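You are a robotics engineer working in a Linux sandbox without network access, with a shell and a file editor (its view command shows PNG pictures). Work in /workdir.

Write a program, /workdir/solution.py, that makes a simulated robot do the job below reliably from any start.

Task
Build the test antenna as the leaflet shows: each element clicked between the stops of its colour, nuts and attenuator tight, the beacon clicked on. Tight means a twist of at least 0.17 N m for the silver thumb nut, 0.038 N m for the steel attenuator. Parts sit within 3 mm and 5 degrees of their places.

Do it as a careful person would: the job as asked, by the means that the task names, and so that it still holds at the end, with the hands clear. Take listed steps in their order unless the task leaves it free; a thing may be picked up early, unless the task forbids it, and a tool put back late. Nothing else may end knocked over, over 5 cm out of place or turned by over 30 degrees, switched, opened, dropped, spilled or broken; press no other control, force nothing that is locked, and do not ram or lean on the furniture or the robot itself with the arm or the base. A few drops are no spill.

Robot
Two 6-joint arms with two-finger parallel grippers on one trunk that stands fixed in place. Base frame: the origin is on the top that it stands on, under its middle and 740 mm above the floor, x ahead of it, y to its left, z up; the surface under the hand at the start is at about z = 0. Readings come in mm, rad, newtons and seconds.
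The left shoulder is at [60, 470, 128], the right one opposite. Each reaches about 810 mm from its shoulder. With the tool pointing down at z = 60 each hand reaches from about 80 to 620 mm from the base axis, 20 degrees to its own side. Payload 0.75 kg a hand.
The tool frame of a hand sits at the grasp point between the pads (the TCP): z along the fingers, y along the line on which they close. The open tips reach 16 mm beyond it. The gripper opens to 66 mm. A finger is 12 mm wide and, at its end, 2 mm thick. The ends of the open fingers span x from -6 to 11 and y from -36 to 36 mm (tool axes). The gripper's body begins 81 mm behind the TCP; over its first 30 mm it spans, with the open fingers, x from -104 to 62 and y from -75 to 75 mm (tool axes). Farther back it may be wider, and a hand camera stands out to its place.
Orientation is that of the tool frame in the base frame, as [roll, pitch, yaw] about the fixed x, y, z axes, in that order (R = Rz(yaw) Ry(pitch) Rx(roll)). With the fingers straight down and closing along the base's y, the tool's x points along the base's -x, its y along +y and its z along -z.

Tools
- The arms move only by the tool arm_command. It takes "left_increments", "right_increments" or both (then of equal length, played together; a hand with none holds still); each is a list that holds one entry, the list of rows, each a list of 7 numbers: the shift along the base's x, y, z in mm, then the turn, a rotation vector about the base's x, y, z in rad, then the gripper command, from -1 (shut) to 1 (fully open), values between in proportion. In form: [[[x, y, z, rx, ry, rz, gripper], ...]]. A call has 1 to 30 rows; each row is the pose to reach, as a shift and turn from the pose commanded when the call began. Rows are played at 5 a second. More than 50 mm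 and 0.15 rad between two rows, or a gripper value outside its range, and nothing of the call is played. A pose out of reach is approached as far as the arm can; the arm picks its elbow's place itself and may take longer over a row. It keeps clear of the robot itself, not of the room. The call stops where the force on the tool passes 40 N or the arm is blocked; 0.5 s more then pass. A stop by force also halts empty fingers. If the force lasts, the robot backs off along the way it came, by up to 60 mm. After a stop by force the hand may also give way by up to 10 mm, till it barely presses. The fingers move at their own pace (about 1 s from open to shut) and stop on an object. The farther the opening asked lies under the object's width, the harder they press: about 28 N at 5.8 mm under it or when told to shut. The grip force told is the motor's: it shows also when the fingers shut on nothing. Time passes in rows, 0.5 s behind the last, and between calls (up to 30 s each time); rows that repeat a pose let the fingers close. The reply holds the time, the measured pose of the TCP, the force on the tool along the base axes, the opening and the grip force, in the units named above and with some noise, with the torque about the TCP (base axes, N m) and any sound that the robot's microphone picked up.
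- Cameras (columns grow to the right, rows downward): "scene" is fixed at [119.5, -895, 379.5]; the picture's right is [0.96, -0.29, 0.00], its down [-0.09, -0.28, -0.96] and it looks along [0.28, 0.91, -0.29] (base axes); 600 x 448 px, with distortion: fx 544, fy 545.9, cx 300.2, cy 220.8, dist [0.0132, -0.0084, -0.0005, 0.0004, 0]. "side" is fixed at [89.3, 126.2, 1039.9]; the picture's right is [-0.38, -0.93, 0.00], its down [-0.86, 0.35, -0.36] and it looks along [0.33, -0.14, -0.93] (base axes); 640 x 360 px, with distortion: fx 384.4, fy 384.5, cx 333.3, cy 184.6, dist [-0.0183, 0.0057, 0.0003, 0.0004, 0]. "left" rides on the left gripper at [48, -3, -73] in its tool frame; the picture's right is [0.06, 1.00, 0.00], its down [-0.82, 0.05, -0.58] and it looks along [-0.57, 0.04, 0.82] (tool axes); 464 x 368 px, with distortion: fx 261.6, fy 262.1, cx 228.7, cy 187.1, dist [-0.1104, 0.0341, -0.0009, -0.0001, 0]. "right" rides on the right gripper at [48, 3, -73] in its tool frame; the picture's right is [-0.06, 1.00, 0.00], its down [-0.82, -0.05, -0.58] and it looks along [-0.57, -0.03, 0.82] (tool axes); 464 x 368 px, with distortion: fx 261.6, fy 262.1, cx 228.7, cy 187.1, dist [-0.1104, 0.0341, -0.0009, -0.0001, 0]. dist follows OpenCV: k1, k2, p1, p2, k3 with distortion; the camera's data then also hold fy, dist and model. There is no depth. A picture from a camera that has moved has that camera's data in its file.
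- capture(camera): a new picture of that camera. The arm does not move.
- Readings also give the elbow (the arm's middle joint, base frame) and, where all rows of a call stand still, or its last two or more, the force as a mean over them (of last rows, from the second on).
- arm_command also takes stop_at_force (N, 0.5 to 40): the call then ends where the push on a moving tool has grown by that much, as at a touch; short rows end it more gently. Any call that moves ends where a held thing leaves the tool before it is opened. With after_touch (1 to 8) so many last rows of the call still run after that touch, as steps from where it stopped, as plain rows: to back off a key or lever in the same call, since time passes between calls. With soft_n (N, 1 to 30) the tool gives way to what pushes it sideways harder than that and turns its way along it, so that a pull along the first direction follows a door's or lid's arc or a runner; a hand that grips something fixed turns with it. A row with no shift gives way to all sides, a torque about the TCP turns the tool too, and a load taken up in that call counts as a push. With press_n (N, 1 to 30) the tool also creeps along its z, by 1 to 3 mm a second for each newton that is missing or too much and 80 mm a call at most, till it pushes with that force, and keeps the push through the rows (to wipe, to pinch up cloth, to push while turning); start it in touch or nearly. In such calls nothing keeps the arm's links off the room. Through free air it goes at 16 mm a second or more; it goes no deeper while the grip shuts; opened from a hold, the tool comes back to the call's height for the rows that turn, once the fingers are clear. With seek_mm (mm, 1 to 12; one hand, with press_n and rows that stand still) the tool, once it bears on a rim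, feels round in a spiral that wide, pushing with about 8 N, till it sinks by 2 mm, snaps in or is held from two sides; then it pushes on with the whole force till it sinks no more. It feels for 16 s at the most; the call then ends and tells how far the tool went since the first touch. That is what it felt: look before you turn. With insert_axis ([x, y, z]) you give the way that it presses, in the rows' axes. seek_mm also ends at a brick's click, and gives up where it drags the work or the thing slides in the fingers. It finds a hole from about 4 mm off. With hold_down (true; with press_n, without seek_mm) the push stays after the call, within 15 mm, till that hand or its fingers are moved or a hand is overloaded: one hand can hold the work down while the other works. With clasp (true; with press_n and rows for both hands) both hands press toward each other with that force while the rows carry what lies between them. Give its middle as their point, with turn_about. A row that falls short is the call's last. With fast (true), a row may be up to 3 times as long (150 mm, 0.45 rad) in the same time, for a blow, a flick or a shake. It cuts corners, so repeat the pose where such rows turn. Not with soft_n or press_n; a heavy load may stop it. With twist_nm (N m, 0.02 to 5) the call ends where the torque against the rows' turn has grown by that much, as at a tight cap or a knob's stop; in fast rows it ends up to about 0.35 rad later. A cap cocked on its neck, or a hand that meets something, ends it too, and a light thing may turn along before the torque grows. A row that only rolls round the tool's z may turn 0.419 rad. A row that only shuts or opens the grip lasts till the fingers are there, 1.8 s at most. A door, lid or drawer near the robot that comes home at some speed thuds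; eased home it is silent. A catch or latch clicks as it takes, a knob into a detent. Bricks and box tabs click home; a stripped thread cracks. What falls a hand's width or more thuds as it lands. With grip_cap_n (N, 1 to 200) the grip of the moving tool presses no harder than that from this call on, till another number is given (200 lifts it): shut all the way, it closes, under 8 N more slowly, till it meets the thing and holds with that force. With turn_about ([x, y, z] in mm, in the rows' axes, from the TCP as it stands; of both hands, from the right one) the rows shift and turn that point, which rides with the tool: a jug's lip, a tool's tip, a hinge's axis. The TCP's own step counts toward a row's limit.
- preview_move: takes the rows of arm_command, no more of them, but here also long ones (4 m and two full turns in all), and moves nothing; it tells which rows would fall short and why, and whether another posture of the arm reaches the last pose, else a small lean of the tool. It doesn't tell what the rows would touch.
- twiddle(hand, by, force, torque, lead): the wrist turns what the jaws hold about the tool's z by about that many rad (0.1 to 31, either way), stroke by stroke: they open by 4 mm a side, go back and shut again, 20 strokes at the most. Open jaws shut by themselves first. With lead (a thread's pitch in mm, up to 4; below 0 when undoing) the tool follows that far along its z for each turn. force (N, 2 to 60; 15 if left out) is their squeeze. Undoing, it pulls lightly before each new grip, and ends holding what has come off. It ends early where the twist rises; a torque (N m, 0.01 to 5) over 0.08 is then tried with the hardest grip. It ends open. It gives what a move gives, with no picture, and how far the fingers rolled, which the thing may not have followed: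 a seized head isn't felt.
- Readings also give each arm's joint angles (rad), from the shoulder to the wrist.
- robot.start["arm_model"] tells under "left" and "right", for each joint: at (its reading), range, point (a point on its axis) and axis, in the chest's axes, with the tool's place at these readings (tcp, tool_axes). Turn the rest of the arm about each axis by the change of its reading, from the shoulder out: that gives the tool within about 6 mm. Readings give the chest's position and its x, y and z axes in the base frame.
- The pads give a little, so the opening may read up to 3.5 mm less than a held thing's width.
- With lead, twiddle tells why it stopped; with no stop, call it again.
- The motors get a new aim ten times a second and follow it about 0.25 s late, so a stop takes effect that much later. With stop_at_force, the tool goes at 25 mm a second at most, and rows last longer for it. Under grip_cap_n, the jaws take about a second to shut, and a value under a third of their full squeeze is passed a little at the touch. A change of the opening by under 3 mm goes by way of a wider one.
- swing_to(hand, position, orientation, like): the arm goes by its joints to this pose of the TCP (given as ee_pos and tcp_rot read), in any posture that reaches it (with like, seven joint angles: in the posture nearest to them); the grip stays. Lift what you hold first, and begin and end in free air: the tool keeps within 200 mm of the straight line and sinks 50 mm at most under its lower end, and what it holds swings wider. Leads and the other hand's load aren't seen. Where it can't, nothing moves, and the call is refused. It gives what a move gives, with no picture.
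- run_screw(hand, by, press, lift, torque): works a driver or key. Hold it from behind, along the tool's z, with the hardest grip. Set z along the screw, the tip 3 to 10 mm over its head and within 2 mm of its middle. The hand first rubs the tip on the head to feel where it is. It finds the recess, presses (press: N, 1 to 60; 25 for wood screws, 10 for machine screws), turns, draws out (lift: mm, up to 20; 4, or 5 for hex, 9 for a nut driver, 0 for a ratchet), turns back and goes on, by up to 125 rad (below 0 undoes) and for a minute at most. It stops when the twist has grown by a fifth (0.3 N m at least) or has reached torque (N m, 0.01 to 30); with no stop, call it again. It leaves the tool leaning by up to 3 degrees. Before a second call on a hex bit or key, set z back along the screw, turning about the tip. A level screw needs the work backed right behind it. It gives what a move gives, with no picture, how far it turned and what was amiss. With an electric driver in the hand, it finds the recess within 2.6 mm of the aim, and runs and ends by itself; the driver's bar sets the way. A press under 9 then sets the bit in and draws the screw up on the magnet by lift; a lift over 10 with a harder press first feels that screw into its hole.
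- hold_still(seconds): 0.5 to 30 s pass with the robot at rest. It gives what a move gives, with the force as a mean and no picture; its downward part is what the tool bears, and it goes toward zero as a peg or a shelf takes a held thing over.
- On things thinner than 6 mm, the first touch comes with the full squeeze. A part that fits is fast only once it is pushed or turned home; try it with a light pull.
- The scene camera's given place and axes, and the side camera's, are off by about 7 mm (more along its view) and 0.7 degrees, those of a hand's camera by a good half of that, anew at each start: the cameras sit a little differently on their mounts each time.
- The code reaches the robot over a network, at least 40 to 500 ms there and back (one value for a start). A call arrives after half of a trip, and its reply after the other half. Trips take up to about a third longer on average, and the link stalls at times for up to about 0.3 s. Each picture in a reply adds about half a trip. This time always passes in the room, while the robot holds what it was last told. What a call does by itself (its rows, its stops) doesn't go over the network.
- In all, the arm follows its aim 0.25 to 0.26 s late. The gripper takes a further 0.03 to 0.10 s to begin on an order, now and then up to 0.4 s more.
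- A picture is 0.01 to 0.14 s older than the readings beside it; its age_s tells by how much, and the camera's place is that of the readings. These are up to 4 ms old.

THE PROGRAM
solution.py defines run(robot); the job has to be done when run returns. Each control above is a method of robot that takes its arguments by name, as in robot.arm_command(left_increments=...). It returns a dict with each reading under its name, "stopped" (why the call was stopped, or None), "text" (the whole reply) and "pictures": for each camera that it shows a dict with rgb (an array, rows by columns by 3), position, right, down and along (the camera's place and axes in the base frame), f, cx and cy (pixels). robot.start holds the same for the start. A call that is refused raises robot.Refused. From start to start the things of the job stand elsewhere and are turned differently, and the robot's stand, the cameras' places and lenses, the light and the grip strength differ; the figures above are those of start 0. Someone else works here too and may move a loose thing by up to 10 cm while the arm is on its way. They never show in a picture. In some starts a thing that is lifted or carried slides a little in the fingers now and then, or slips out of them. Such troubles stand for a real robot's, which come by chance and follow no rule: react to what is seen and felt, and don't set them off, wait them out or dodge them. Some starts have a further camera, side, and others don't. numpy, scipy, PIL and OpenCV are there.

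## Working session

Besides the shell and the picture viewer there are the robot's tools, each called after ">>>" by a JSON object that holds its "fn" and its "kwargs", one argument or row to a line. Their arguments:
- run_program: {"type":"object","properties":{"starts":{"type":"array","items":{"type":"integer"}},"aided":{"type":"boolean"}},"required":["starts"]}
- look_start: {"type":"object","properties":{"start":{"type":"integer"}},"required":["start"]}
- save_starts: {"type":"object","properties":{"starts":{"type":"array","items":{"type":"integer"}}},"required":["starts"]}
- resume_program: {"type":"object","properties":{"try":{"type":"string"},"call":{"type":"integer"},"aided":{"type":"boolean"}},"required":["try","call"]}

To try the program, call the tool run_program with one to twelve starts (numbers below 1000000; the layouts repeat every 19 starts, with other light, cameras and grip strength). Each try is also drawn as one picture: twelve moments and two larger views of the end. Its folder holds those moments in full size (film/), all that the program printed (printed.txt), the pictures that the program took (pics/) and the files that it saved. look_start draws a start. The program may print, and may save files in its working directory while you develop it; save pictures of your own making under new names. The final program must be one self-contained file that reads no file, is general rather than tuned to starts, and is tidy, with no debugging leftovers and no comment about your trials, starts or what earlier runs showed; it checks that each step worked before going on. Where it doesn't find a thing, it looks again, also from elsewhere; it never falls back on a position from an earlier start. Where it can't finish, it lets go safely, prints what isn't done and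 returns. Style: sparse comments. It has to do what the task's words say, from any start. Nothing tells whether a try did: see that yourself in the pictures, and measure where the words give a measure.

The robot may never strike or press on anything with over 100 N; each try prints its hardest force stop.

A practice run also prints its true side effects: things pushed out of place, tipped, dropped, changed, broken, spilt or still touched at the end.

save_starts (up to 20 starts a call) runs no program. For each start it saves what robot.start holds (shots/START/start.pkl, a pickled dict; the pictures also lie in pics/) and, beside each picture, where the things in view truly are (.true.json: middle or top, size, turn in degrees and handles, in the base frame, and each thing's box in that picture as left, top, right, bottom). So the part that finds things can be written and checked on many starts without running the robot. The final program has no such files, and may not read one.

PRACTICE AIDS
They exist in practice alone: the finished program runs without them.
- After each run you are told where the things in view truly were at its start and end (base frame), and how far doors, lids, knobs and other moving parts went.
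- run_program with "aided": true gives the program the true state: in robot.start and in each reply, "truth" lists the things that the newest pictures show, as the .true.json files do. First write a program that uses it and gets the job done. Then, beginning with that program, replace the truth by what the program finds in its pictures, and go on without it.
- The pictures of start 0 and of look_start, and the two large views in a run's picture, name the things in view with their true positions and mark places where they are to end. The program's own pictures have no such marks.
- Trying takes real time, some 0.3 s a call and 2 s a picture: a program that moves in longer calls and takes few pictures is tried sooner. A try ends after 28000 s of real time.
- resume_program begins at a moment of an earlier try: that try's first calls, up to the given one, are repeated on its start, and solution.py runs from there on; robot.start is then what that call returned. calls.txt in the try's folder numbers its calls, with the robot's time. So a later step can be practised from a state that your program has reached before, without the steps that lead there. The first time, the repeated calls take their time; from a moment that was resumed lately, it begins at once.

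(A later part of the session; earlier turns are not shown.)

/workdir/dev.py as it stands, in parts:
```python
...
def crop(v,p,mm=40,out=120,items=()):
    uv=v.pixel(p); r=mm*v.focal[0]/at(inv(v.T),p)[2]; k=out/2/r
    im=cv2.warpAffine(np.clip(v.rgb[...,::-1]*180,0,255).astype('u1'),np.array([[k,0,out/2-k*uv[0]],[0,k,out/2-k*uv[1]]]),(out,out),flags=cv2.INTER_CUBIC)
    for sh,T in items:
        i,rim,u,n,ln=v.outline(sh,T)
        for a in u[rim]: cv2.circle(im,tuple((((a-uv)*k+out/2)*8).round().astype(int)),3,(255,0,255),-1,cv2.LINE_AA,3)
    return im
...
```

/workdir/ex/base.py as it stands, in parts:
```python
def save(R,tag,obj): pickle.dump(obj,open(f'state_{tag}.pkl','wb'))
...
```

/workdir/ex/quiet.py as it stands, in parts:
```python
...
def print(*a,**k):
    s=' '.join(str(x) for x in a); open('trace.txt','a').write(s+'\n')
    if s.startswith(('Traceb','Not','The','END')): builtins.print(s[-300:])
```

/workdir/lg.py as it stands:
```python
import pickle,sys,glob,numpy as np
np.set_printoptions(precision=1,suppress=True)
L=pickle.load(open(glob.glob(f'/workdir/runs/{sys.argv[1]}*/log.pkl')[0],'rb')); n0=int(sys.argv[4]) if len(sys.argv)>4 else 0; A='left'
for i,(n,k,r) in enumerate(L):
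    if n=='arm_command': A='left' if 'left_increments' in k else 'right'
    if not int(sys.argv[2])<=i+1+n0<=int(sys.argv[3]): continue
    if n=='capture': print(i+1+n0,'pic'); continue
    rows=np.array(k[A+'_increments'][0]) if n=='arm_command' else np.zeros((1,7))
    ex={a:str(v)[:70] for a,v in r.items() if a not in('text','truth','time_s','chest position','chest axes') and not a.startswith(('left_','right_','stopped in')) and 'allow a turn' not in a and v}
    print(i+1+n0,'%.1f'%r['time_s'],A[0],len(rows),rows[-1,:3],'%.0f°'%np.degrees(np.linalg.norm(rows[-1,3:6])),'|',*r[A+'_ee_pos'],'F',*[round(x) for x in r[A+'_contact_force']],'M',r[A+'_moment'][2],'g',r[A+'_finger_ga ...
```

```bash
cd /workdir && for s in 244 228 229; do echo == $s; f=runs/042_start$s/trace.txt; n=$(grep -n "carry attenuator" $f | head -1 | cut -d: -f1); tail -n +$n $f | grep -v "sight\|hold \|aim " | cut -c1-110 | head -70; done
```

```text
== 244
694 t1170 carry attenuator True right p0 c1.5/0.8 o18 [459.  17.  18.] [368. 102. 130.]
  702 grip -0.4,-1.0,0.1 F -0,-1,-0 M0.02 q-2.13 g 12.7 snap
  708 over -0.1,0.3,9.2 F -9,-11,-4 M0.01 q-2.18 g 12.7 snap
  709 lower 3 -1.0,-1.2,4.3 F 12,17,4 M-0.01 q-2.17 g 12.7 
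   HEARD 710 pop
  712 bear 7 -0.8,-0.3,0.8 F 5,5,13 M-0.01 q-2.18 g 12.7 pop
  721 centred 0.6,-0.7,-1.6 F 2,3,3 M-0.01 q-0.60 g 23.4 pop
  722 turn 24.3 False 0.6,-0.5,-2.8 F 5,6,1 M-0.01 q-0.60 g 13.3 pop
Trouble: an element came loose
  730 grip -0.2,0.5,1.7 F 6,8,6 M-0.00 q-2.18 g 20.7 popsnap
  731 lower 1 -0.2,-0.2,0.7 F -5,-7,1 M0.04 q-2.18 g 20.7 
  732 bear 4 -0.2,-0.0,0.5 F -1,-1,9 M0.03 q-2.18 g 21.0 
  733 bear 7 -0.2,-0.0,0.5 F 1,2,11 M0.02 q-2.17 g 21.0 
  734 bear 10 -0.2,-0.0,0.5 F 5,6,15 M-0.03 q-2.17 g 21.0 
  735 bear 14 -0.2,-0.0,0.4 F -7,-11,8 M0.04 q-2.17 g 21.0 
  736 bear 18 -0.2,0.1,0.5 F 1,2,17 M-0.01 q-2.17 g 21.0 
  739 confirm 0.79 1.4,0.5,0.3 r -0.4,-0.1,-0.0
  745 centred -0.1,0.3,-0.4 F -8,-10,-6 M0.05 q-0.60 g 23.4 
  748 turn 20.9 False 0.3,-0.3,-6.9 F 4,6,8 M-0.01 q2.80 g 13.4 
  757 centred 0.3,0.4,-1.0 F -5,-10,-4 M0.01 q-0.61 g 23.6 
  760 turn 17.5 False 0.4,0.2,-7.4 F 8,11,12 M-0.05 q2.80 g 13.7 
  765 centred -0.5,-0.1,-1.0 F -8,-11,-4 M-0.03 q-0.61 g 23.3 
  768 turn 14.1 False 0.2,-0.3,-7.5 F 2,4,5 M-0.05 q2.79 g 13.5 
  777 centred 0.5,1.3,2.7 F 3,6,4 M-0.03 q-0.61 g 23.5 
  780 turn 10.7 False 0.3,-0.6,-7.6 F -11,-16,-2 M-0.01 q2.79 g 13.6 
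  789 centred -0.6,-0.6,2.1 F -2,-3,-3 M0.05 q-0.61 g 23.4 
   HEARD 791 pop
  792 turn 7.3 False -0.1,-0.8,-4.8 F -5,-8,-3 M-0.00 q2.79 g 13.6 pop
Trouble: an element came loose
  803 grip -0.1,-0.2,0.6 F 6,11,3 M0.01 q-2.18 g 20.8 pop
  804 lower 1 -0.1,-0.3,1.6 F -7,-10,-0 M0.04 q-2.18 g 20.8 
  805 bear 4 -0.1,0.4,-0.1 F 5,9,11 M0.02 q-2.18 g 20.8 snap
  808 confirm 0.82 1.2,0.7,0.4 r -0.5,-0.2,-0.1
  814 centred -0.3,0.1,-0.4 F 0,1,-0 M-0.03 q-0.61 g 23.2 
  817 turn 3.9 False -0.6,0.2,-9.8 F -9,-12,0 M-0.03 q2.80 g 14.0 
  823 centred 0.4,-0.0,-1.0 F 8,12,2 M-0.02 q-0.61 g 24.2 
  826 turn 1.0 False -0.3,0.1,-0.6 F 2,4,5 M-0.00 q2.27 g 13.4 
  831 centred 0.5,-0.3,-0.9 F 8,11,5 M-0.04 q-1.11 g 23.3 
  834 turn 0.9 False -0.5,1.1,0.7 F 4,5,12 M-0.06 q-0.96 g 12.6 
  835 turn 0.7 False -0.4,1.3,0.6 F 5,8,15 M-0.13 q-0.82 g 12.6 
  836 turn 0.6 False -0.1,1.3,0.3 F 7,11,17 M-0.07 q-0.67 g 12.5 
  837 turn 0.4 False -0.0,1.3,-0.1 F 7,10,16 M-0.12 q-0.52 g 12.5 
  838 turn 0.3 False 0.2,1.3,-0.6 F 4,6,10 M-0.21 q-0.38 g 12.5 
  842 confirm 0.81 1.2,0.8,0.4 r -0.2,0.4,0.0
842 t1435 carry beacon True right p12 c1.2/0.8 o18 [450. -60.  28.] [366. 102. 166.]
  850 grip 0.0,0.6,-0.1 F -0,0,-0 M-0.00 q1.24 g 20.1 
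  856 over 0.2,0.2,12.1 F -4,-5,-1 M0.00 q-2.14 g 20.1 
  857 lower 2 -0.0,-0.3,3.5 F 10,16,6 M-0.05 q-2.12 g 20.1 
  858 bear 4 -0.5,-0.3,-0.4 F -1,-4,0 M0.03 q-2.12 g 20.1 
  859 bear 7 0.3,0.1,-1.5 F 3,5,10 M-0.01 q-2.12 g 20.1 snap
  862 confirm 0.89 0.7,0.5,1.1 r -0.0,0.2,0.0
The antenna is built.
END real 3009 calls 864 t1483 cpu 184
== 228
173 t342 carry attenuator False left p12 c0.9/0.6 o18 [439.  77.  19.] [465. 185.  19.]
  183 grip 0.6,-0.2,1.3 F -2,2,0 M-0.02 q0.05 g 12.7 
  188 down 0.5,0.7,-0.1 F 2,-2,7 M0.02 q-0.60 g 12.7 
191 t386 carry boom True right p0 c0.4/0.4 o18 [273.  -0.  17.] [365.   0.  82.]
  202 grip 0.3,0.2,-0.2 F 3,5,1 M0.03 q-0.49 g 14.4 
  211 over 0.7,-1.3,28.2 F -7,-10,-5 M0.00 q-0.66 g 14.4 
  212 lower 17 0.1,0.8,19.7 F 6,9,2 M0.02 q-0.66 g 14.4 
  213 lower -0 0.4,0.3,0.6 F 1,3,7 M0.05 q-0.66 g 14.4 
  216 confirm 0.89 0.9,-0.3,-0.3 r 0.0,0.1,0.0
216 t421 carry nut True left p0 c1.2/0.9 o18 [293. 238.  12.] [364. 174.  99.]
  227 grip 0.0,-0.8,1.0 F 2,-2,0 M-0.02 q0.07 g 23.9 
  236 over -0.2,0.9,13.4 F -7,8,-3 M0.04 q1.85 g 23.9 
  237 lower 8 -0.5,-0.9,9.6 F 7,-7,2 M-0.00 q1.85 g 23.9 
  239 bear 5 -1.1,-0.6,6.9 F 1,-0,9 M-0.01 q1.85 g 23.9 
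  241 centred 0.2,-0.3,0.6 F 2,-2,1 M-0.02 q2.80 g 34.7 
  244 turn 32.9 False 0.9,0.5,-0.3 F 2,-2,-0 M-0.03 q-2.78 g 24.2 
  247 centred 0.2,0.2,0.9 F 3,-4,0 M-0.02 q2.80 g 34.2 
  250 turn 27.3 False 0.5,0.6,-1.3 F 2,-0,-0 M-0.03 q-2.79 g 22.9 
  256 centred -0.1,0.6,-0.5 F 1,0,-2 M0.01 q2.81 g 35.2 
  259 turn 21.7 False 0.5,0.7,-2.7 F 1,-1,0 M-0.05 q-2.78 g 23.2 
  265 centred -0.4,-0.3,-0.5 F -1,1,1 M-0.03 q2.81 g 35.1 
  268 turn 16.1 False 1.2,0.4,-4.9 F 2,-1,-0 M-0.02 q-2.78 g 22.9 
  271 centred 0.1,0.4,-0.2 F -2,1,-1 M0.07 q2.80 g 34.9 
  274 turn 10.6 False 0.6,0.5,-4.3 F 1,-1,0 M-0.07 q-2.79 g 22.6 
  277 centred 0.1,0.6,1.0 F 1,-2,-1 M0.00 q2.79 g 34.6 
  280 turn 5.0 False 0.7,0.4,-4.2 F -1,1,-1 M-0.03 q-2.79 g 22.9 
  285 centred -0.1,0.0,-0.5 F 1,-1,-0 M0.01 q2.81 g 34.7 
  287 turn 1.0 False 0.2,0.6,-6.1 F 0,-0,0 M-0.04 q-1.14 g 22.8 
  291 centred -0.5,0.2,0.8 F -4,5,-0 M0.00 q-0.26 g 34.9 
  294 turn 0.9 False 0.4,-0.1,-6.1 F -1,4,5 M-0.03 q-0.39 g 22.3 
  295 turn 0.7 False 0.2,-0.1,-6.2 F -1,-0,8 M-0.10 q-0.53 g 22.3 
  296 turn 0.6 False 0.1,-0.1,-6.2 F 0,-0,7 M-0.08 q-0.67 g 22.3 
  297 turn 0.5 False 0.1,-0.1,-6.3 F -0,-0,8 M-0.10 q-0.81 g 22.3 
  298 turn 0.3 False 0.0,-0.2,-6.3 F -3,3,6 M-0.17 q-0.95 g 22.3 
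  299 turn 0.2 False -0.1,-0.2,-6.3 F -5,5,3 M-0.19 q-1.08 g 22.3 
  300 turn 0.1 False -0.0,-0.2,-6.6 F -5,5,4 M-0.28 q-1.21 g 22.3 
  301 turn -0.1 False -0.1,-0.3,-6.7 F -4,4,6 M-0.32 q-1.33 g 22.4 
  305 confirm 0.89 -0.7,-0.2,0.1 r -1.9,0.4,-0.1
305 t579 carry nut True right p0 c0.9/0.8 o18 [ 293. -238.   12.] [ 366. -178.   99.]
  313 grip 0.2,-0.2,-0.4 F 1,1,-1 M0.00 q0.09 g 22.3 
  318 over 0.4,0.2,13.6 F 7,6,2 M0.03 q-1.45 g 22.3 
  319 lower 8 0.3,-0.5,6.3 F 4,0,10 M-0.02 q-1.44 g 22.3 
  320 bear 4 0.4,-0.6,6.3 F -1,-1,11 M-0.03 q-1.44 g 22.3 
  328 centred 0.0,0.1,-0.5 F -2,-0,-2 M0.05 q-2.80 g 34.0 
  331 turn 32.9 False -0.6,0.6,-1.5 F 2,2,0 M-0.02 q2.79 g 24.5 
  335 centred -0.3,0.4,-0.9 F 4,3,2 M0.06 q-2.80 g 34.5 
  338 turn 27.3 False -0.7,0.6,-2.7 F 4,3,0 M-0.00 q2.79 g 23.6 
  345 centred 0.5,-0.1,0.9 F -2,-2,-2 M-0.05 q-2.80 g 34.4 
  348 turn 21.7 False -0.3,0.7,-1.0 F 3,2,1 M-0.04 q2.78 g 23.0 
  353 centred -0.4,-0.5,-0.1 F 4,3,2 M-0.01 q-2.80 g 35.0 
  356 turn 16.1 False -0.9,-0.1,-2.8 F 2,1,0 M-0.03 q2.79 g 23.1 
  360 centred -0.0,0.1,-0.2 F -2,-1,-1 M0.02 q-2.80 g 35.2 
  363 turn 10.6 False -0.2,1.1,-4.7 F 3,3,-1 M0.00 q2.78 g 22.6 
  369 centred -0.2,-0.6,-0.2 F 1,1,0 M-0.00 q-2.80 g 34.8 
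  372 turn 5.0 False -0.6,0.3,-4.8 F -2,-2,-1 M-0.03 q2.79 g 23.0 
  375 centred -0.5,0.3,0.9 F 1,1,-1 M0.00 q-2.79 g 35.0 
  377 turn 1.0 False -0.5,0.4,-4.9 F 2,2,0 M-0.03 q1.16 g 23.1 
  381 centred 0.4,0.2,-0.8 F -2,0,2 M0.05 q-1.44 g 34.5 
  384 turn 0.9 False -0.6,0.9,-7.4 F 2,1,11 M-0.01 q-1.31 g 23.5 
  385 turn 0.7 False -0.6,0.9,-7.5 F -2,-1,6 M-0.09 q-1.17 g 23.5 
  386 turn 0.6 False -0.4,0.4,-8.0 F -0,-1,9 M0.05 q-1.02 g 22.8 
  387 turn 0.5 False -0.5,0.5,-8.3 F 3,1,9 M-0.05 q-0.88 g 22.4 
  388 turn 0.3 False -0.4,0.5,-8.4 F -0,-0,7 M-0.10 q-0.74 g 22.3 
  389 turn 0.2 False -0.3,0.6,-8.5 F -0,-1,8 M-0.15 q-0.60 g 22.2 
  390 turn 0.0 False -0.4,0.4,-8.6 F -0,-1,8 M-0.21 q-0.46 g 22.2 
  391 turn -0.1 False -0.3,0.4,-8.8 F 2,0,10 M-0.30 q-0.33 g 22.2 
  392 turn -0.2 False -0.2,0.5,-8.9 F 3,2,10 M-0.38 q-0.21 g 22.2 
  396 confirm 0.86 0.2,-0.6,0.4 r -0.5,-1.1,0.0
396 t734 carry white True left p35 c1.7/3.9 o18 [519. 249.  24.] [366. 102. 107.]
  404 grip 0.6,0.4,1.9 F 4,-3,-1 M0.01 q-2.77 g 21.0 
== 229
632 t1113 carry attenuator True left p0 c1.8/0.6 o18 [453.  60.  18.] [362. 102. 130.]
  642 grip 0.7,-0.0,0.9 F -6,4,-1 M-0.04 q-2.42 g 12.4 snap
  651 over -0.1,-0.3,8.4 F 6,-5,0 M0.05 q0.78 g 12.4 snap
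  652 lower 3 0.3,-0.3,3.6 F 1,-1,4 M-0.02 q0.78 g 12.4 
  654 bear 5 0.3,-0.0,1.8 F -6,6,3 M0.02 q0.78 g 12.4 
  658 centred 0.1,0.1,-0.3 F 3,-3,-4 M-0.00 q2.36 g 23.6 
   STOP 660 stopped in row 5 (left hand): the held thing left the tool; the commanded pose is now the measured
  661 turn 24.0 True -0.3,-0.2,-2.0 F -3,3,-1 M0.02 q2.06 g 13.3 
  664 centred 0.1,-0.3,-1.1 F 1,-1,-1 M0.00 q-0.29 g 23.4 
  667 turn 23.9 False 0.6,-1.6,-0.5 F -3,2,8 M-0.02 q-0.44 g 12.4 
  668 turn 23.7 False 0.4,-1.6,-0.6 F 2,-4,13 M-0.02 q-0.58 g 12.4 
  669 turn 23.6 False 0.2,-1.7,-0.6 F -1,-0,11 M-0.04 q-0.73 g 12.4 
  670 turn 23.4 False -0.2,-1.8,-0.4 F -4,3,7 M-0.04 q-0.88 g 12.4 
  671 turn 23.3 False -0.5,-1.8,-0.4 F -4,3,7 M-0.00 q-1.03 g 12.4 
  672 turn 23.1 False -0.8,-1.8,-0.5 F -4,3,7 M-0.08 q-1.18 g 12.4 
  673 turn 23.0 False -1.1,-1.8,-0.7 F -2,2,10 M-0.07 q-1.33 g 12.4 
  674 turn 22.8 False -1.3,-1.7,-0.7 F -2,2,9 M-0.04 q-1.48 g 12.4 
  675 turn 22.7 False -1.5,-1.6,-0.7 F -2,2,10 M-0.04 q-1.63 g 12.4 
  680 centred 0.3,0.3,-0.3 F -1,0,-2 M0.03 q2.35 g 23.7 
  683 turn 17.5 False -0.2,-0.1,-1.6 F -3,2,2 M-0.02 q-2.79 g 13.4 
  688 centred -0.5,0.1,-0.6 F -1,2,-2 M0.01 q2.36 g 23.5 
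  691 turn 12.4 False 0.1,-0.1,-1.8 F -5,5,1 M-0.06 q-2.79 g 13.1 
  694 centred 0.6,0.2,-0.7 F -2,2,-2 M0.00 q2.35 g 23.6 
  697 turn 7.2 False -0.1,-0.2,-4.1 F -2,1,1 M-0.02 q-2.79 g 13.8 
  707 centred -0.5,0.4,0.7 F 1,-3,-1 M0.02 q2.36 g 23.8 
  710 turn 2.1 False -0.1,-0.2,-2.3 F -2,1,2 M-0.01 q-2.79 g 13.7 
  717 centred -0.5,0.0,-0.3 F -1,0,-1 M-0.01 q2.36 g 23.7 
  719 turn 1.0 False -0.1,-0.1,-4.9 F -3,4,0 M-0.04 q1.30 g 13.6 
  728 centred 0.5,-0.2,1.3 F 7,-8,2 M0.00 q-0.29 g 24.1 
  731 turn 0.9 False 1.0,-2.1,-0.2 F -6,6,4 M-0.09 q-0.44 g 12.3 
  732 turn 0.7 False 0.8,-2.2,-0.2 F -2,2,11 M-0.12 q-0.58 g 12.3 
  736 confirm 0.79 -0.3,-0.0,1.6 r -0.4,-0.2,0.0
736 t1307 carry beacon True left p24 c4.5/1.9 o18 [450. -61.  29.] [366. 102. 167.]
  747 grip 0.4,-0.1,2.7 F -9,8,1 M0.03 q-1.15 g 19.9 
  756 over 0.8,-1.0,12.7 F 6,-8,2 M-0.00 q1.03 g 19.9 
  757 lower 2 -0.5,0.0,2.2 F 0,-1,4 M-0.01 q1.04 g 19.9 
  758 bear 4 -0.3,-0.3,-0.0 F -1,0,3 M-0.01 q1.04 g 19.9 snap
  761 confirm 0.95 -0.3,0.3,-0.5 r -0.2,0.6,-0.1
The antenna is built.
END real 2701 calls 762 t1351 cpu 191
```

```bash
cd /workdir && for d in runs/042_start*; do echo == $d $(tail -1 $d/trace.txt); grep -h "Trouble\|STOP\|HEARD.*pop\|HEARD.*thud\|HEARD.*crack" $d/trace.txt | cut -c1-130 | head -12; done
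```

```text
== runs/042_start228 END real 3007 calls 767 t1412 cpu 305
Trouble: the bush is no longer where it was
   HEARD 750 pop
== runs/042_start229 END real 2701 calls 762 t1351 cpu 191
   STOP 660 stopped in row 5 (left hand): the held thing left the tool; the commanded pose is now the measured one
== runs/042_start230 END real 3236 calls 848 t1630 cpu 544
   HEARD 610 pop
Trouble: an element came loose
   HEARD 681 pop
Trouble: an element came loose
   STOP 715 stopped in row 6 (right hand): the held thing left the tool; the commanded pose is now the measured one
   HEARD 746 pop
Trouble: the fingers didn't shut on the attenuator as they should
Trouble: the white element is no longer where it was
Trouble: no hand can take the white element
Trouble: no hand can take the white element
Trouble: no hand can take the white element
Trouble: no hand can take the white element
== runs/042_start231 END real 3123 calls 814 t1502 cpu 330
   HEARD 552 pop
Trouble: the attenuator is no longer where it was
   HEARD 679 pop
Trouble: an element came loose
== runs/042_start232 END real 3456 calls 865 t1738 cpu 353
Trouble: the nut is no longer where it was
   HEARD 785 pop
Trouble: an element came loose
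   STOP 826 stopped in row 6 (left hand): the held thing left the tool; the commanded pose is now the measured one
== runs/042_start234 END real 3380 calls 868 t1732 cpu 337
   HEARD 753 pop
Trouble: an element came loose
   HEARD 779 pop
Trouble: an element came loose
== runs/042_start235 END real 3385 calls 917 t1683 cpu 340
   STOP 217 stopped in row 7 (left hand): the held thing left the tool; the commanded pose is now the measured one
Trouble: stopped in row 7 (left hand): the held thing left the tool; the commanded pose is now the measured one
Trouble: the nut is no longer where it was
   STOP 810 stopped in row 19 (left hand): the held thing left the tool; the commanded pose is now the measured one
   HEARD 865 pop
Trouble: an element came loose
== runs/042_start236 END real 3505 calls 902 t1656 cpu 330
Trouble: something is in the way of the fingers at the orange element
   STOP 787 stopped in row 6 (left hand): the held thing left the tool; the commanded pose is now the measured one
== runs/042_start238 END real 2848 calls 731 t1317 cpu 270
   HEARD 620 pop
Trouble: an element came loose
== runs/042_start239 END real 3085 calls 897 t1720 cpu 238
   HEARD 729 pop
Trouble: an element came loose
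   HEARD 768 pop
Trouble: an element came loose
   HEARD 811 pop
Trouble: an element came loose
   HEARD 836 pop
Trouble: an element came loose
== runs/042_start240 END real 2947 calls 825 t1512 cpu 201
   STOP 299 stopped in row 6 (right hand): the held thing left the tool; the commanded pose is now the measured one
   HEARD 694 pop
Trouble: an element came loose
   HEARD 752 pop
Trouble: an element came loose
== runs/042_start244 END real 3009 calls 864 t1483 cpu 184
   HEARD 710 pop
Trouble: an element came loose
   HEARD 791 pop
Trouble: an element came loose
```

```bash
cd /workdir && for s in 228 231 232 234 235 238 239 240; do echo == $s; f=runs/042_start$s/trace.txt; grep -B2 -A2 "HEARD.*pop" $f | cut -c1-100 ; done
```

```text
== 228
  748 lower 2 -0.3,-0.0,7.5 F 7,18,6 M-0.00 q-2.28 g 20.3 
  749 bear 4 0.3,0.2,1.2 F 4,10,4 M-0.00 q-2.27 g 20.4 snap
   HEARD 750 pop
  752 confirm 0.83 -0.1,-0.4,-1.7 r -1.5,1.1,-0.0
  757 sight 0.82 -0.1,0.1,-0.0 r 0.1,-0.5,1.1
== 231
  550 lower 2 0.6,0.4,2.6 F -0,2,4 M0.04 q-2.34 g 12.8 
  551 bear 4 0.3,0.2,0.4 F -0,0,8 M0.04 q-2.34 g 12.8 snap
   HEARD 552 pop
  554 confirm 0.82 -0.4,-0.4,1.4 r 0.6,-0.2,0.2
  556 sight 0.66 -0.6,-0.5,1.8 r 0.3,-0.1,0.7
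--
  677 over 0.1,0.3,9.7 F -8,12,-5 M-0.01 q-2.09 g 12.4 snap
  678 lower 3 0.1,0.3,4.4 F 11,-16,4 M0.07 q-2.09 g 12.4 
   HEARD 679 pop
  681 bear 7 -0.5,0.3,1.8 F 1,-2,10 M0.03 q-2.09 g 12.4 pop
  684 centred 0.0,0.3,1.2 F -6,9,-4 M-0.02 q2.63 g 23.6 pop
== 232
  773 turn 13.6 False 0.8,-0.4,-5.8 F 2,-6,3 M-0.05 q-2.79 g 13.7 
  783 centred -0.6,2.1,0.8 F -2,2,-4 M0.00 q2.55 g 23.7 
   HEARD 785 pop
  786 turn 8.3 False -0.9,2.0,-5.4 F -0,-0,1 M-0.03 q-2.79 g 13.4 pop
Trouble: an element came loose
== 234
  745 turn 8.1 False -0.0,0.1,-6.9 F -5,8,-0 M-0.02 q-2.78 g 13.6 
  751 centred -0.4,-0.3,-0.1 F 2,-3,-4 M0.03 q2.60 g 23.5 
   HEARD 753 pop
  754 turn 2.8 False -0.6,0.6,-11.3 F 3,-7,4 M-0.02 q-2.78 g 13.8 pop
Trouble: an element came loose
--
  768 sight 0.60 -0.1,0.3,-2.0 r 0.1,0.1,0.0
  778 centred 0.1,-0.0,-1.9 F 10,-15,2 M-0.02 q2.60 g 23.7 
   HEARD 779 pop
  779 turn 2.8 False -0.4,1.2,-2.3 F -4,7,1 M0.04 q2.60 g 13.4 pop
Trouble: an element came loose
== 235
  854 turn 1.0 False 3.2,2.8,-6.5 F -5,12,-6 M-0.04 q-1.51 g 13.3 
  863 centred -0.2,-0.0,0.5 F -6,8,-4 M0.02 q-0.08 g 23.2 
   HEARD 865 pop
  865 turn 1.0 False 0.7,-1.4,-1.4 F -1,2,6 M0.01 q-0.08 g 12.3 pop
Trouble: an element came loose
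== 238
  608 bear 4 -0.0,-0.0,2.4 F -0,0,8 M0.00 q-2.24 g 12.3 
  617 centred -0.4,0.5,-1.6 F -4,4,-4 M-0.03 q2.47 g 23.8 
   HEARD 620 pop
  620 turn 19.0 False 0.3,0.6,-6.4 F 3,-5,4 M-0.04 q-2.79 g 13.5 pop
Trouble: an element came loose
== 239
  717 bear 5 -0.3,0.1,2.0 F -3,5,4 M-0.01 q-2.22 g 12.6 
  726 centred -0.6,1.1,-1.1 F -4,7,-4 M-0.01 q2.49 g 23.1 
   HEARD 729 pop
  729 turn 19.0 False -0.2,0.7,-5.6 F 4,-4,4 M-0.01 q-2.79 g 13.2 pop
Trouble: an element came loose
--
  762 turn 13.7 False -0.7,0.8,-4.3 F 3,-6,6 M-0.03 q-2.79 g 13.6 
  767 centred 0.1,0.1,1.0 F -2,4,-2 M-0.03 q2.49 g 23.3 
   HEARD 768 pop
  768 turn 13.7 False -0.0,0.1,0.4 F 2,-2,0 M-0.03 q2.49 g 13.4 pop
Trouble: an element came loose
--
  803 turn 3.2 False -0.7,0.5,-3.8 F -7,12,0 M-0.03 q-2.79 g 13.4 
  809 centred -0.2,0.1,0.8 F -5,8,-4 M-0.00 q2.49 g 23.3 
   HEARD 811 pop
  811 turn 1.0 False 1.0,0.3,-1.5 F 1,-2,3 M-0.08 q0.31 g 13.6 pop
Trouble: an element came loose
--
  831 sight 0.66 -0.1,0.0,-1.4 r 0.1,-0.2,0.0
  835 centred -0.2,-0.1,0.6 F -5,7,-4 M0.01 q-0.15 g 23.7 
   HEARD 836 pop
  837 turn 1.0 False 0.7,-1.2,2.7 F 5,-8,16 M0.00 q-0.15 g 12.3 pop
Trouble: an element came loose
== 240
  682 bear 5 -0.3,0.0,0.8 F -2,2,8 M0.01 q-2.28 g 12.4 
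  691 centred -1.0,1.2,-0.8 F -3,6,-4 M0.00 q2.43 g 23.6 
   HEARD 694 pop
  694 turn 19.1 False 0.1,0.0,-4.7 F -2,3,-0 M-0.01 q-2.80 g 12.3 pop
Trouble: an element came loose
--
  740 turn 3.4 False 0.7,-0.4,-6.2 F -2,3,-1 M-0.01 q-2.80 g 14.0 
  750 centred 0.5,-0.4,-0.5 F 5,-6,1 M-0.01 q2.43 g 23.7 
   HEARD 752 pop
  752 turn 1.0 False 0.3,-0.1,-5.9 F -4,4,2 M-0.01 q0.04 g 11.3 pop
Trouble: an element came loose
```

```bash
cd /workdir && tail -n 32 runs/042_start228/trace.txt | cut -c1-110; echo; grep -A22 "HEARD 552" runs/042_start231/trace.txt | cut -c1-110;  grep -B8 "HEARD 552" runs/042_start231/trace.txt | cut -c1-110; python3 lg.py 042_start231 548 556; python3 lg.py 042_start228 746 767
```

```text
  679 turn 19.0 False 0.8,-0.1,-3.6 F 4,-8,6 M-0.02 q-2.79 g 13.8 
  687 centred -0.0,-0.3,-0.4 F 5,-6,3 M-0.01 q2.48 g 24.0 
  690 turn 13.8 False 0.2,0.1,-6.7 F -4,4,1 M-0.01 q-2.78 g 13.6 
  695 centred 0.6,-0.3,0.3 F 5,-7,-1 M-0.01 q2.47 g 23.5 
  698 turn 8.5 False 0.4,0.1,-10.5 F -0,-0,0 M-0.03 q-2.79 g 13.4 
  708 centred -0.2,-0.2,2.1 F -7,11,-4 M0.02 q2.47 g 23.4 
  711 turn 3.3 False -0.2,0.4,-7.6 F -2,1,2 M-0.02 q-2.79 g 13.5 
  717 centred 0.0,0.1,-0.8 F 7,-9,4 M-0.03 q2.48 g 23.4 
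  719 turn 1.0 False 0.6,-0.3,-5.5 F -1,1,2 M-0.03 q0.23 g 13.7 
  724 centred -0.4,0.1,-0.7 F 1,-2,-0 M-0.04 q-0.17 g 24.1 
  727 turn 0.9 False 0.6,-0.2,-1.2 F -9,12,0 M-0.09 q-0.32 g 12.2 
  728 turn 0.7 False 0.6,-0.2,-1.2 F -7,10,0 M-0.03 q-0.46 g 12.2 
  729 turn 0.6 False 0.5,0.3,-1.4 F -7,12,0 M-0.16 q-0.60 g 12.3 
  733 confirm 0.82 0.0,0.8,-0.4 r -0.2,-0.6,0.1
733 t1336 carry beacon True right p24 c1.9/3.0 o18 [450. -59.  29.] [366. 102. 167.]
  737 sight 0.50 -1.1,0.9,-0.3 r 0.0,0.1,0.0
  739 sight 0.54 0.1,-0.3,-0.1 r -0.0,-0.0,-0.0
  742 grip -0.1,0.0,-0.1 F 2,1,-1 M-0.03 q1.41 g 20.8 snap
  746 hold 0.90 1.0,-0.0,-2.4 r 0.0,0.3,0.0
  746 aim 0.63 -0.1,-0.9,-0.1 r -0.0,-0.0,-0.0
  747 over -0.4,0.1,12.6 F -7,-16,-5 M0.00 q-2.30 g 20.3 snap
  748 lower 2 -0.3,-0.0,7.5 F 7,18,6 M-0.00 q-2.28 g 20.3 
  749 bear 4 0.3,0.2,1.2 F 4,10,4 M-0.00 q-2.27 g 20.4 snap
   HEARD 750 pop
  752 confirm 0.83 -0.1,-0.4,-1.7 r -1.5,1.1,-0.0
  757 sight 0.82 -0.1,0.1,-0.0 r 0.1,-0.5,1.1
  760 grip -0.7,0.9,1.0 F 0,-0,0 M0.03 q-2.24 g 21.2 
  761 lower -0 -0.0,-0.0,0.1 F 1,-1,0 M-0.02 q-2.24 g 21.2 
  762 bear 4 0.1,-0.3,-0.0 F 1,-2,6 M0.02 q-2.24 g 21.2 snap
  765 confirm 0.90 -0.1,0.4,0.1 r 0.3,-0.6,0.0
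The antenna is built.
END real 3007 calls 767 t1412 cpu 305

   HEARD 552 pop
  554 confirm 0.82 -0.4,-0.4,1.4 r 0.6,-0.2,0.2
  556 sight 0.66 -0.6,-0.5,1.8 r 0.3,-0.1,0.7
  560 grip 0.2,-0.3,-0.6 F 0,-2,0 M0.01 q-2.31 g 12.7 snappop
  561 lower 2 -0.1,0.0,1.9 F 0,0,-1 M-0.01 q-2.31 g 12.7 
  562 bear 4 -0.2,0.2,0.5 F -4,-5,4 M0.02 q-2.30 g 12.6 snap
  565 confirm 0.85 0.2,-0.3,0.6 r -0.4,-0.3,0.7
565 t1027 carry green True right p0 c2.3/1.5 o18 [ 188. -300.   18.] [365. -72. 104.]
  568 sight 0.80 -1.3,-0.3,0.3 r 0.1,0.3,0.4
  570 sight 0.86 -0.0,-0.2,0.4 r 0.4,0.0,1.1
  573 grip 0.2,-0.9,0.4 F -1,1,0 M-0.03 q1.25 g 12.9 snap
  576 hold 0.90 -0.1,-0.2,0.4 r -0.7,0.4,-1.2
  576 aim 0.77 -0.7,-0.9,0.2 r 0.0,0.0,0.1
  581 over -0.5,0.1,12.0 F 5,6,-0 M-0.00 q0.80 g 12.9 snap
  582 lower 2 0.6,0.5,1.8 F 1,1,5 M-0.02 q0.80 g 12.9 
  583 bear 4 0.3,0.0,-0.7 F -4,-6,6 M-0.03 q0.81 g 12.9 snap
  586 confirm 0.86 0.3,-0.7,-1.2 r -0.5,-1.3,0.1
586 t1059 carry blue True right p24 c1.6/3.0 o18 [187. 239.  24.] [ 365. -106.  107.]
  588 sight 0.67 -0.7,-1.6,-0.4 r 0.0,-0.1,0.1
  590 sight 0.69 -0.2,0.4,-0.9 r 0.4,0.2,2.4
  593 grip -0.0,-1.0,0.0 F 1,0,-1 M0.03 q-0.22 g 13.0 snap
  596 hold 0.83 -0.5,0.0,1.2 r -1.4,-0.4,-1.1
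  596 aim 0.82 -1.0,-0.9,0.5 r 0.0,0.0,0.2
  539 sight 0.82 0.2,-0.6,0.1 r 0.2,-0.1,0.5
  541 sight 0.83 0.2,-0.2,0.1 r 0.1,-0.2,0.6
  544 grip -1.1,-0.9,0.5 F -0,-6,-0 M-0.01 q-0.19 g 12.8 snap
  547 hold 0.90 0.2,-0.0,0.2 r 0.9,-0.0,1.7
  547 aim 0.87 -1.0,-0.6,0.2 r -0.1,-0.0,0.1
  549 over 0.1,-0.5,12.6 F -8,-9,-2 M0.01 q-2.33 g 12.8 snap
  550 lower 2 0.6,0.4,2.6 F -0,2,4 M0.04 q-2.34 g 12.8 
  551 bear 4 0.3,0.2,0.4 F -0,0,8 M0.04 q-2.34 g 12.8 snap
   HEARD 552 pop
548 1005.0 r 4 [21.6  0.5 -4.9] 2° | 361.5 -100.7 134.8 F -6 -8 -3 M 0.02 g 12.8 32.8 
549 1005.9 r 1 [ 0.6  0.7 -1.2] 0° | 362.3 -100.1 134.1 F -8 -9 -2 M -0.01 g 12.8 32.4 
550 1007.4 r 4 [ -3.1  -0.  -14.6] 1° | 362.8 -99.1 124.1 F 0 2 4 M -0.04 g 12.8 32.8 
551 1010.0 r 10 [ 1.4  0.1 -0.6] 0° | 362.6 -99.2 121.9 F 0 0 8 M -0.04 g 12.8 32.8 ['heardsnap']
552 1011.9 r 3 [ 0.2  0.4 10.4] 1° | 362.5 -99.3 122.5 F -1 -1 -1 M -0.02 g 31.8 0.1 ['heardpop']
553 1013.5 r 5 [-22.2  -0.9  27.6] 3° | 344.9 -99.2 144.5 F 8 9 3 M 0.04 g 31.8 0.0 
554 pic
555 1015.1 r 2 [-0.5 -0.1 -0.2] 0° | 343.2 -99.0 143.8 F 8 10 2 M -0.01 g 31.8 0.0 
556 pic
746 pic
747 1369.6 r 4 [ 23.2   7.4 -30.3] 2° | 353.4 45.1 189.3 F -7 -16 -5 M 0.05 g 20.3 30.7 
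748 1371.1 r 4 [-2.4 -2.3  9.8] 2° | 353.4 44.9 184.2 F 7 18 6 M -0.04 g 20.3 31.3 
749 1373.8 r 10 [  1.2   2.6 -22.9] 2° | 353.9 45.1 177.9 F 4 10 4 M -0.02 g 20.4 31.1 ['heardsnap']
750 1375.2 r 3 [ 0.2 -0.8 12. ] 2° | 353.2 45.5 174.1 F 6 14 3 M -0.04 g 39.6 0.1 ['heardpop']
751 1376.9 r 5 [-22.1  -8.4  31.3] 0° | 333.2 39.7 200.4 F 7 15 4 M 0.07 g 39.6 0.2 
752 pic
753 1383.3 r 25 [  50.3 -399.4   29.7] 160° | 385.4 -360.6 246.4 F 8 3 4 M 0.03 g 65.4 0.1 
754 1385.0 r 5 [-17.8 -25.5 -25.2] 14° | 366.5 -387.1 225.2 F 9 2 3 M 0.01 g 65.4 0.1 
755 1391.1 l 25 [ -14.  -349.3   13.8] 159° | 343.3 43.2 242.3 F -8 12 -7 M 0.02 g 39.5 0.0 
756 1392.8 l 5 [ -3.   -1.6 -80.8] 2° | 341.3 40.5 142.0 F 9 -13 3 M -0.04 g 39.5 0.1 
757 pic
758 1394.4 l 3 [ 25.2  -0.7 -25. ] 2° | 362.8 41.4 134.3 F -8 11 -3 M 0.03 g 39.5 0.0 
759 1395.7 l 3 [-2.9  1.7  5.2] 2° | 361.7 43.0 121.4 F 10 -14 2 M -0.01 g 39.5 0.1 
760 1397.4 l 3 [ 0.  -1.1 -9.1] 1° | 361.7 43.2 121.1 F 0 0 0 M -0.03 g 21.2 31.3 
761 1398.2 l 1 [ 0.   0.2 -0.3] 0° | 361.7 43.2 121.2 F 1 -1 0 M 0.02 g 21.2 31.1 
762 1400.9 l 10 [ -0.4   0.5 -14.7] 2° | 361.8 42.9 121.1 F 1 -2 6 M -0.02 g 21.2 31.2 ['heardsnap']
763 1402.4 l 3 [ 0.5 -0.8 14.7] 2° | 362.1 43.2 120.6 F 5 -5 1 M -0.03 g 39.7 0.0 
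764 1404.1 l 5 [-22.3   0.7  29.6] 1° | 343.0 42.5 142.5 F 9 -14 1 M -0.04 g 39.7 0.1 
765 pic
766 1410.7 l 27 [ 17.9 348.2  82.5] 159° | 362.3 389.7 240.4 F 8 -2 4 M -0.01 g 66.2 0.0 
767 1412.0 l 3 [ -1.4   2.3 -15.9] 1° | 359.8 392.9 224.7 F 8 -3 3 M -0.01 g 66.2 0.1 
```

View /workdir/runs/042_start228/film.png

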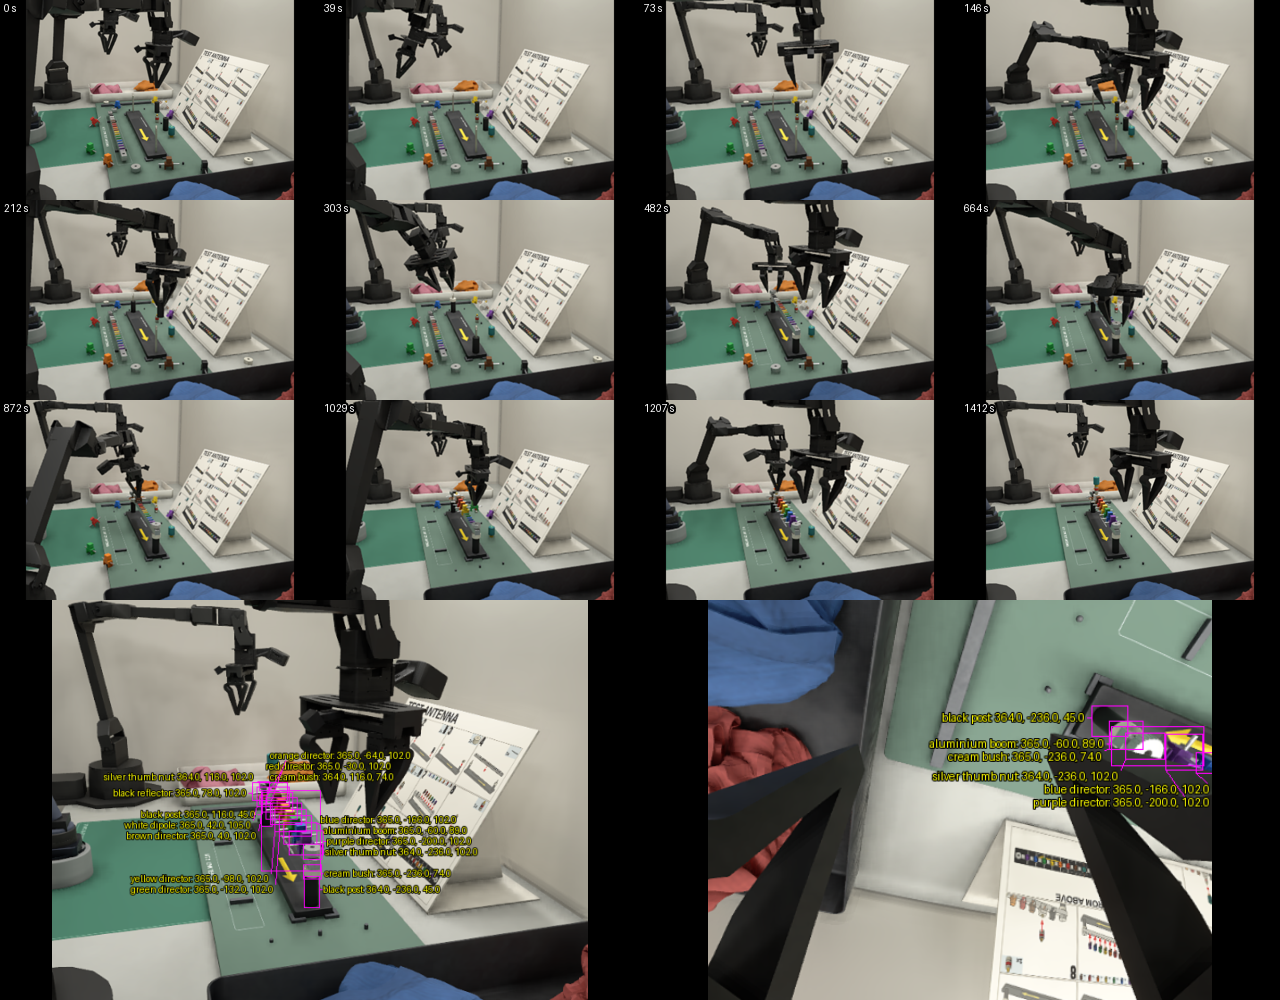

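```bash
cd /workdir && ls runs/042_start228/film runs/042_start228/pics | tail -40; python3 -c "
from PIL import Image
import glob
ims=[]
for s in (228,229,231,232,234,235,236,238,239,240,244,230):
    f=sorted(glob.glob(f'runs/042_start{s}/film/*'))
    im=Image.open(f[11]); print(f[11],im.size)
    ims.append(im.crop((230,130,430,330)).resize((400,400),Image.LANCZOS))
W=Image.new('RGB',(1600,1200))
for i,im in enumerate(ims): W.paste(im,(i%4*400,i//4*400))
W.save('v_end.png')
"
```

```text
658_right.json
658_right.png
664_right.json
664_right.png
666_right.json
666_right.png
668_right.json
668_right.png
679_right.json
679_right.png
684_right.json
684_right.png
688_right.json
688_right.png
690_right.json
690_right.png
696_right.json
696_right.png
704_right.json
704_right.png
707_left.json
707_left.png
709_left.json
709_left.png
717_left.json
717_left.png
789_left.json
789_left.png
794_right.json
794_right.png
796_right.json
796_right.png
803_right.json
803_right.png
809_right.json
809_right.png
814_left.json
814_left.png
822_left.json
822_left.png
runs/042_start228/film/11_1412s.png (640, 400)
runs/042_start229/film/11_1351s.png (640, 400)
runs/042_start231/film/11_1502s.png (640, 400)
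runs/042_start232/film/11_1738s.png (640, 400)
runs/042_start234/film/11_1733s.png (640, 400)
runs/042_start235/film/11_1683s.png (640, 400)
runs/042_start236/film/11_1656s.png (640, 400)
runs/042_start238/film/11_1317s.png (640, 400)
runs/042_start239/film/11_1720s.png (640, 400)
runs/042_start240/film/11_1512s.png (640, 400)
runs/042_start244/film/11_1483s.png (640, 400)
runs/042_start230/film/11_1630s.png (640, 400)
```

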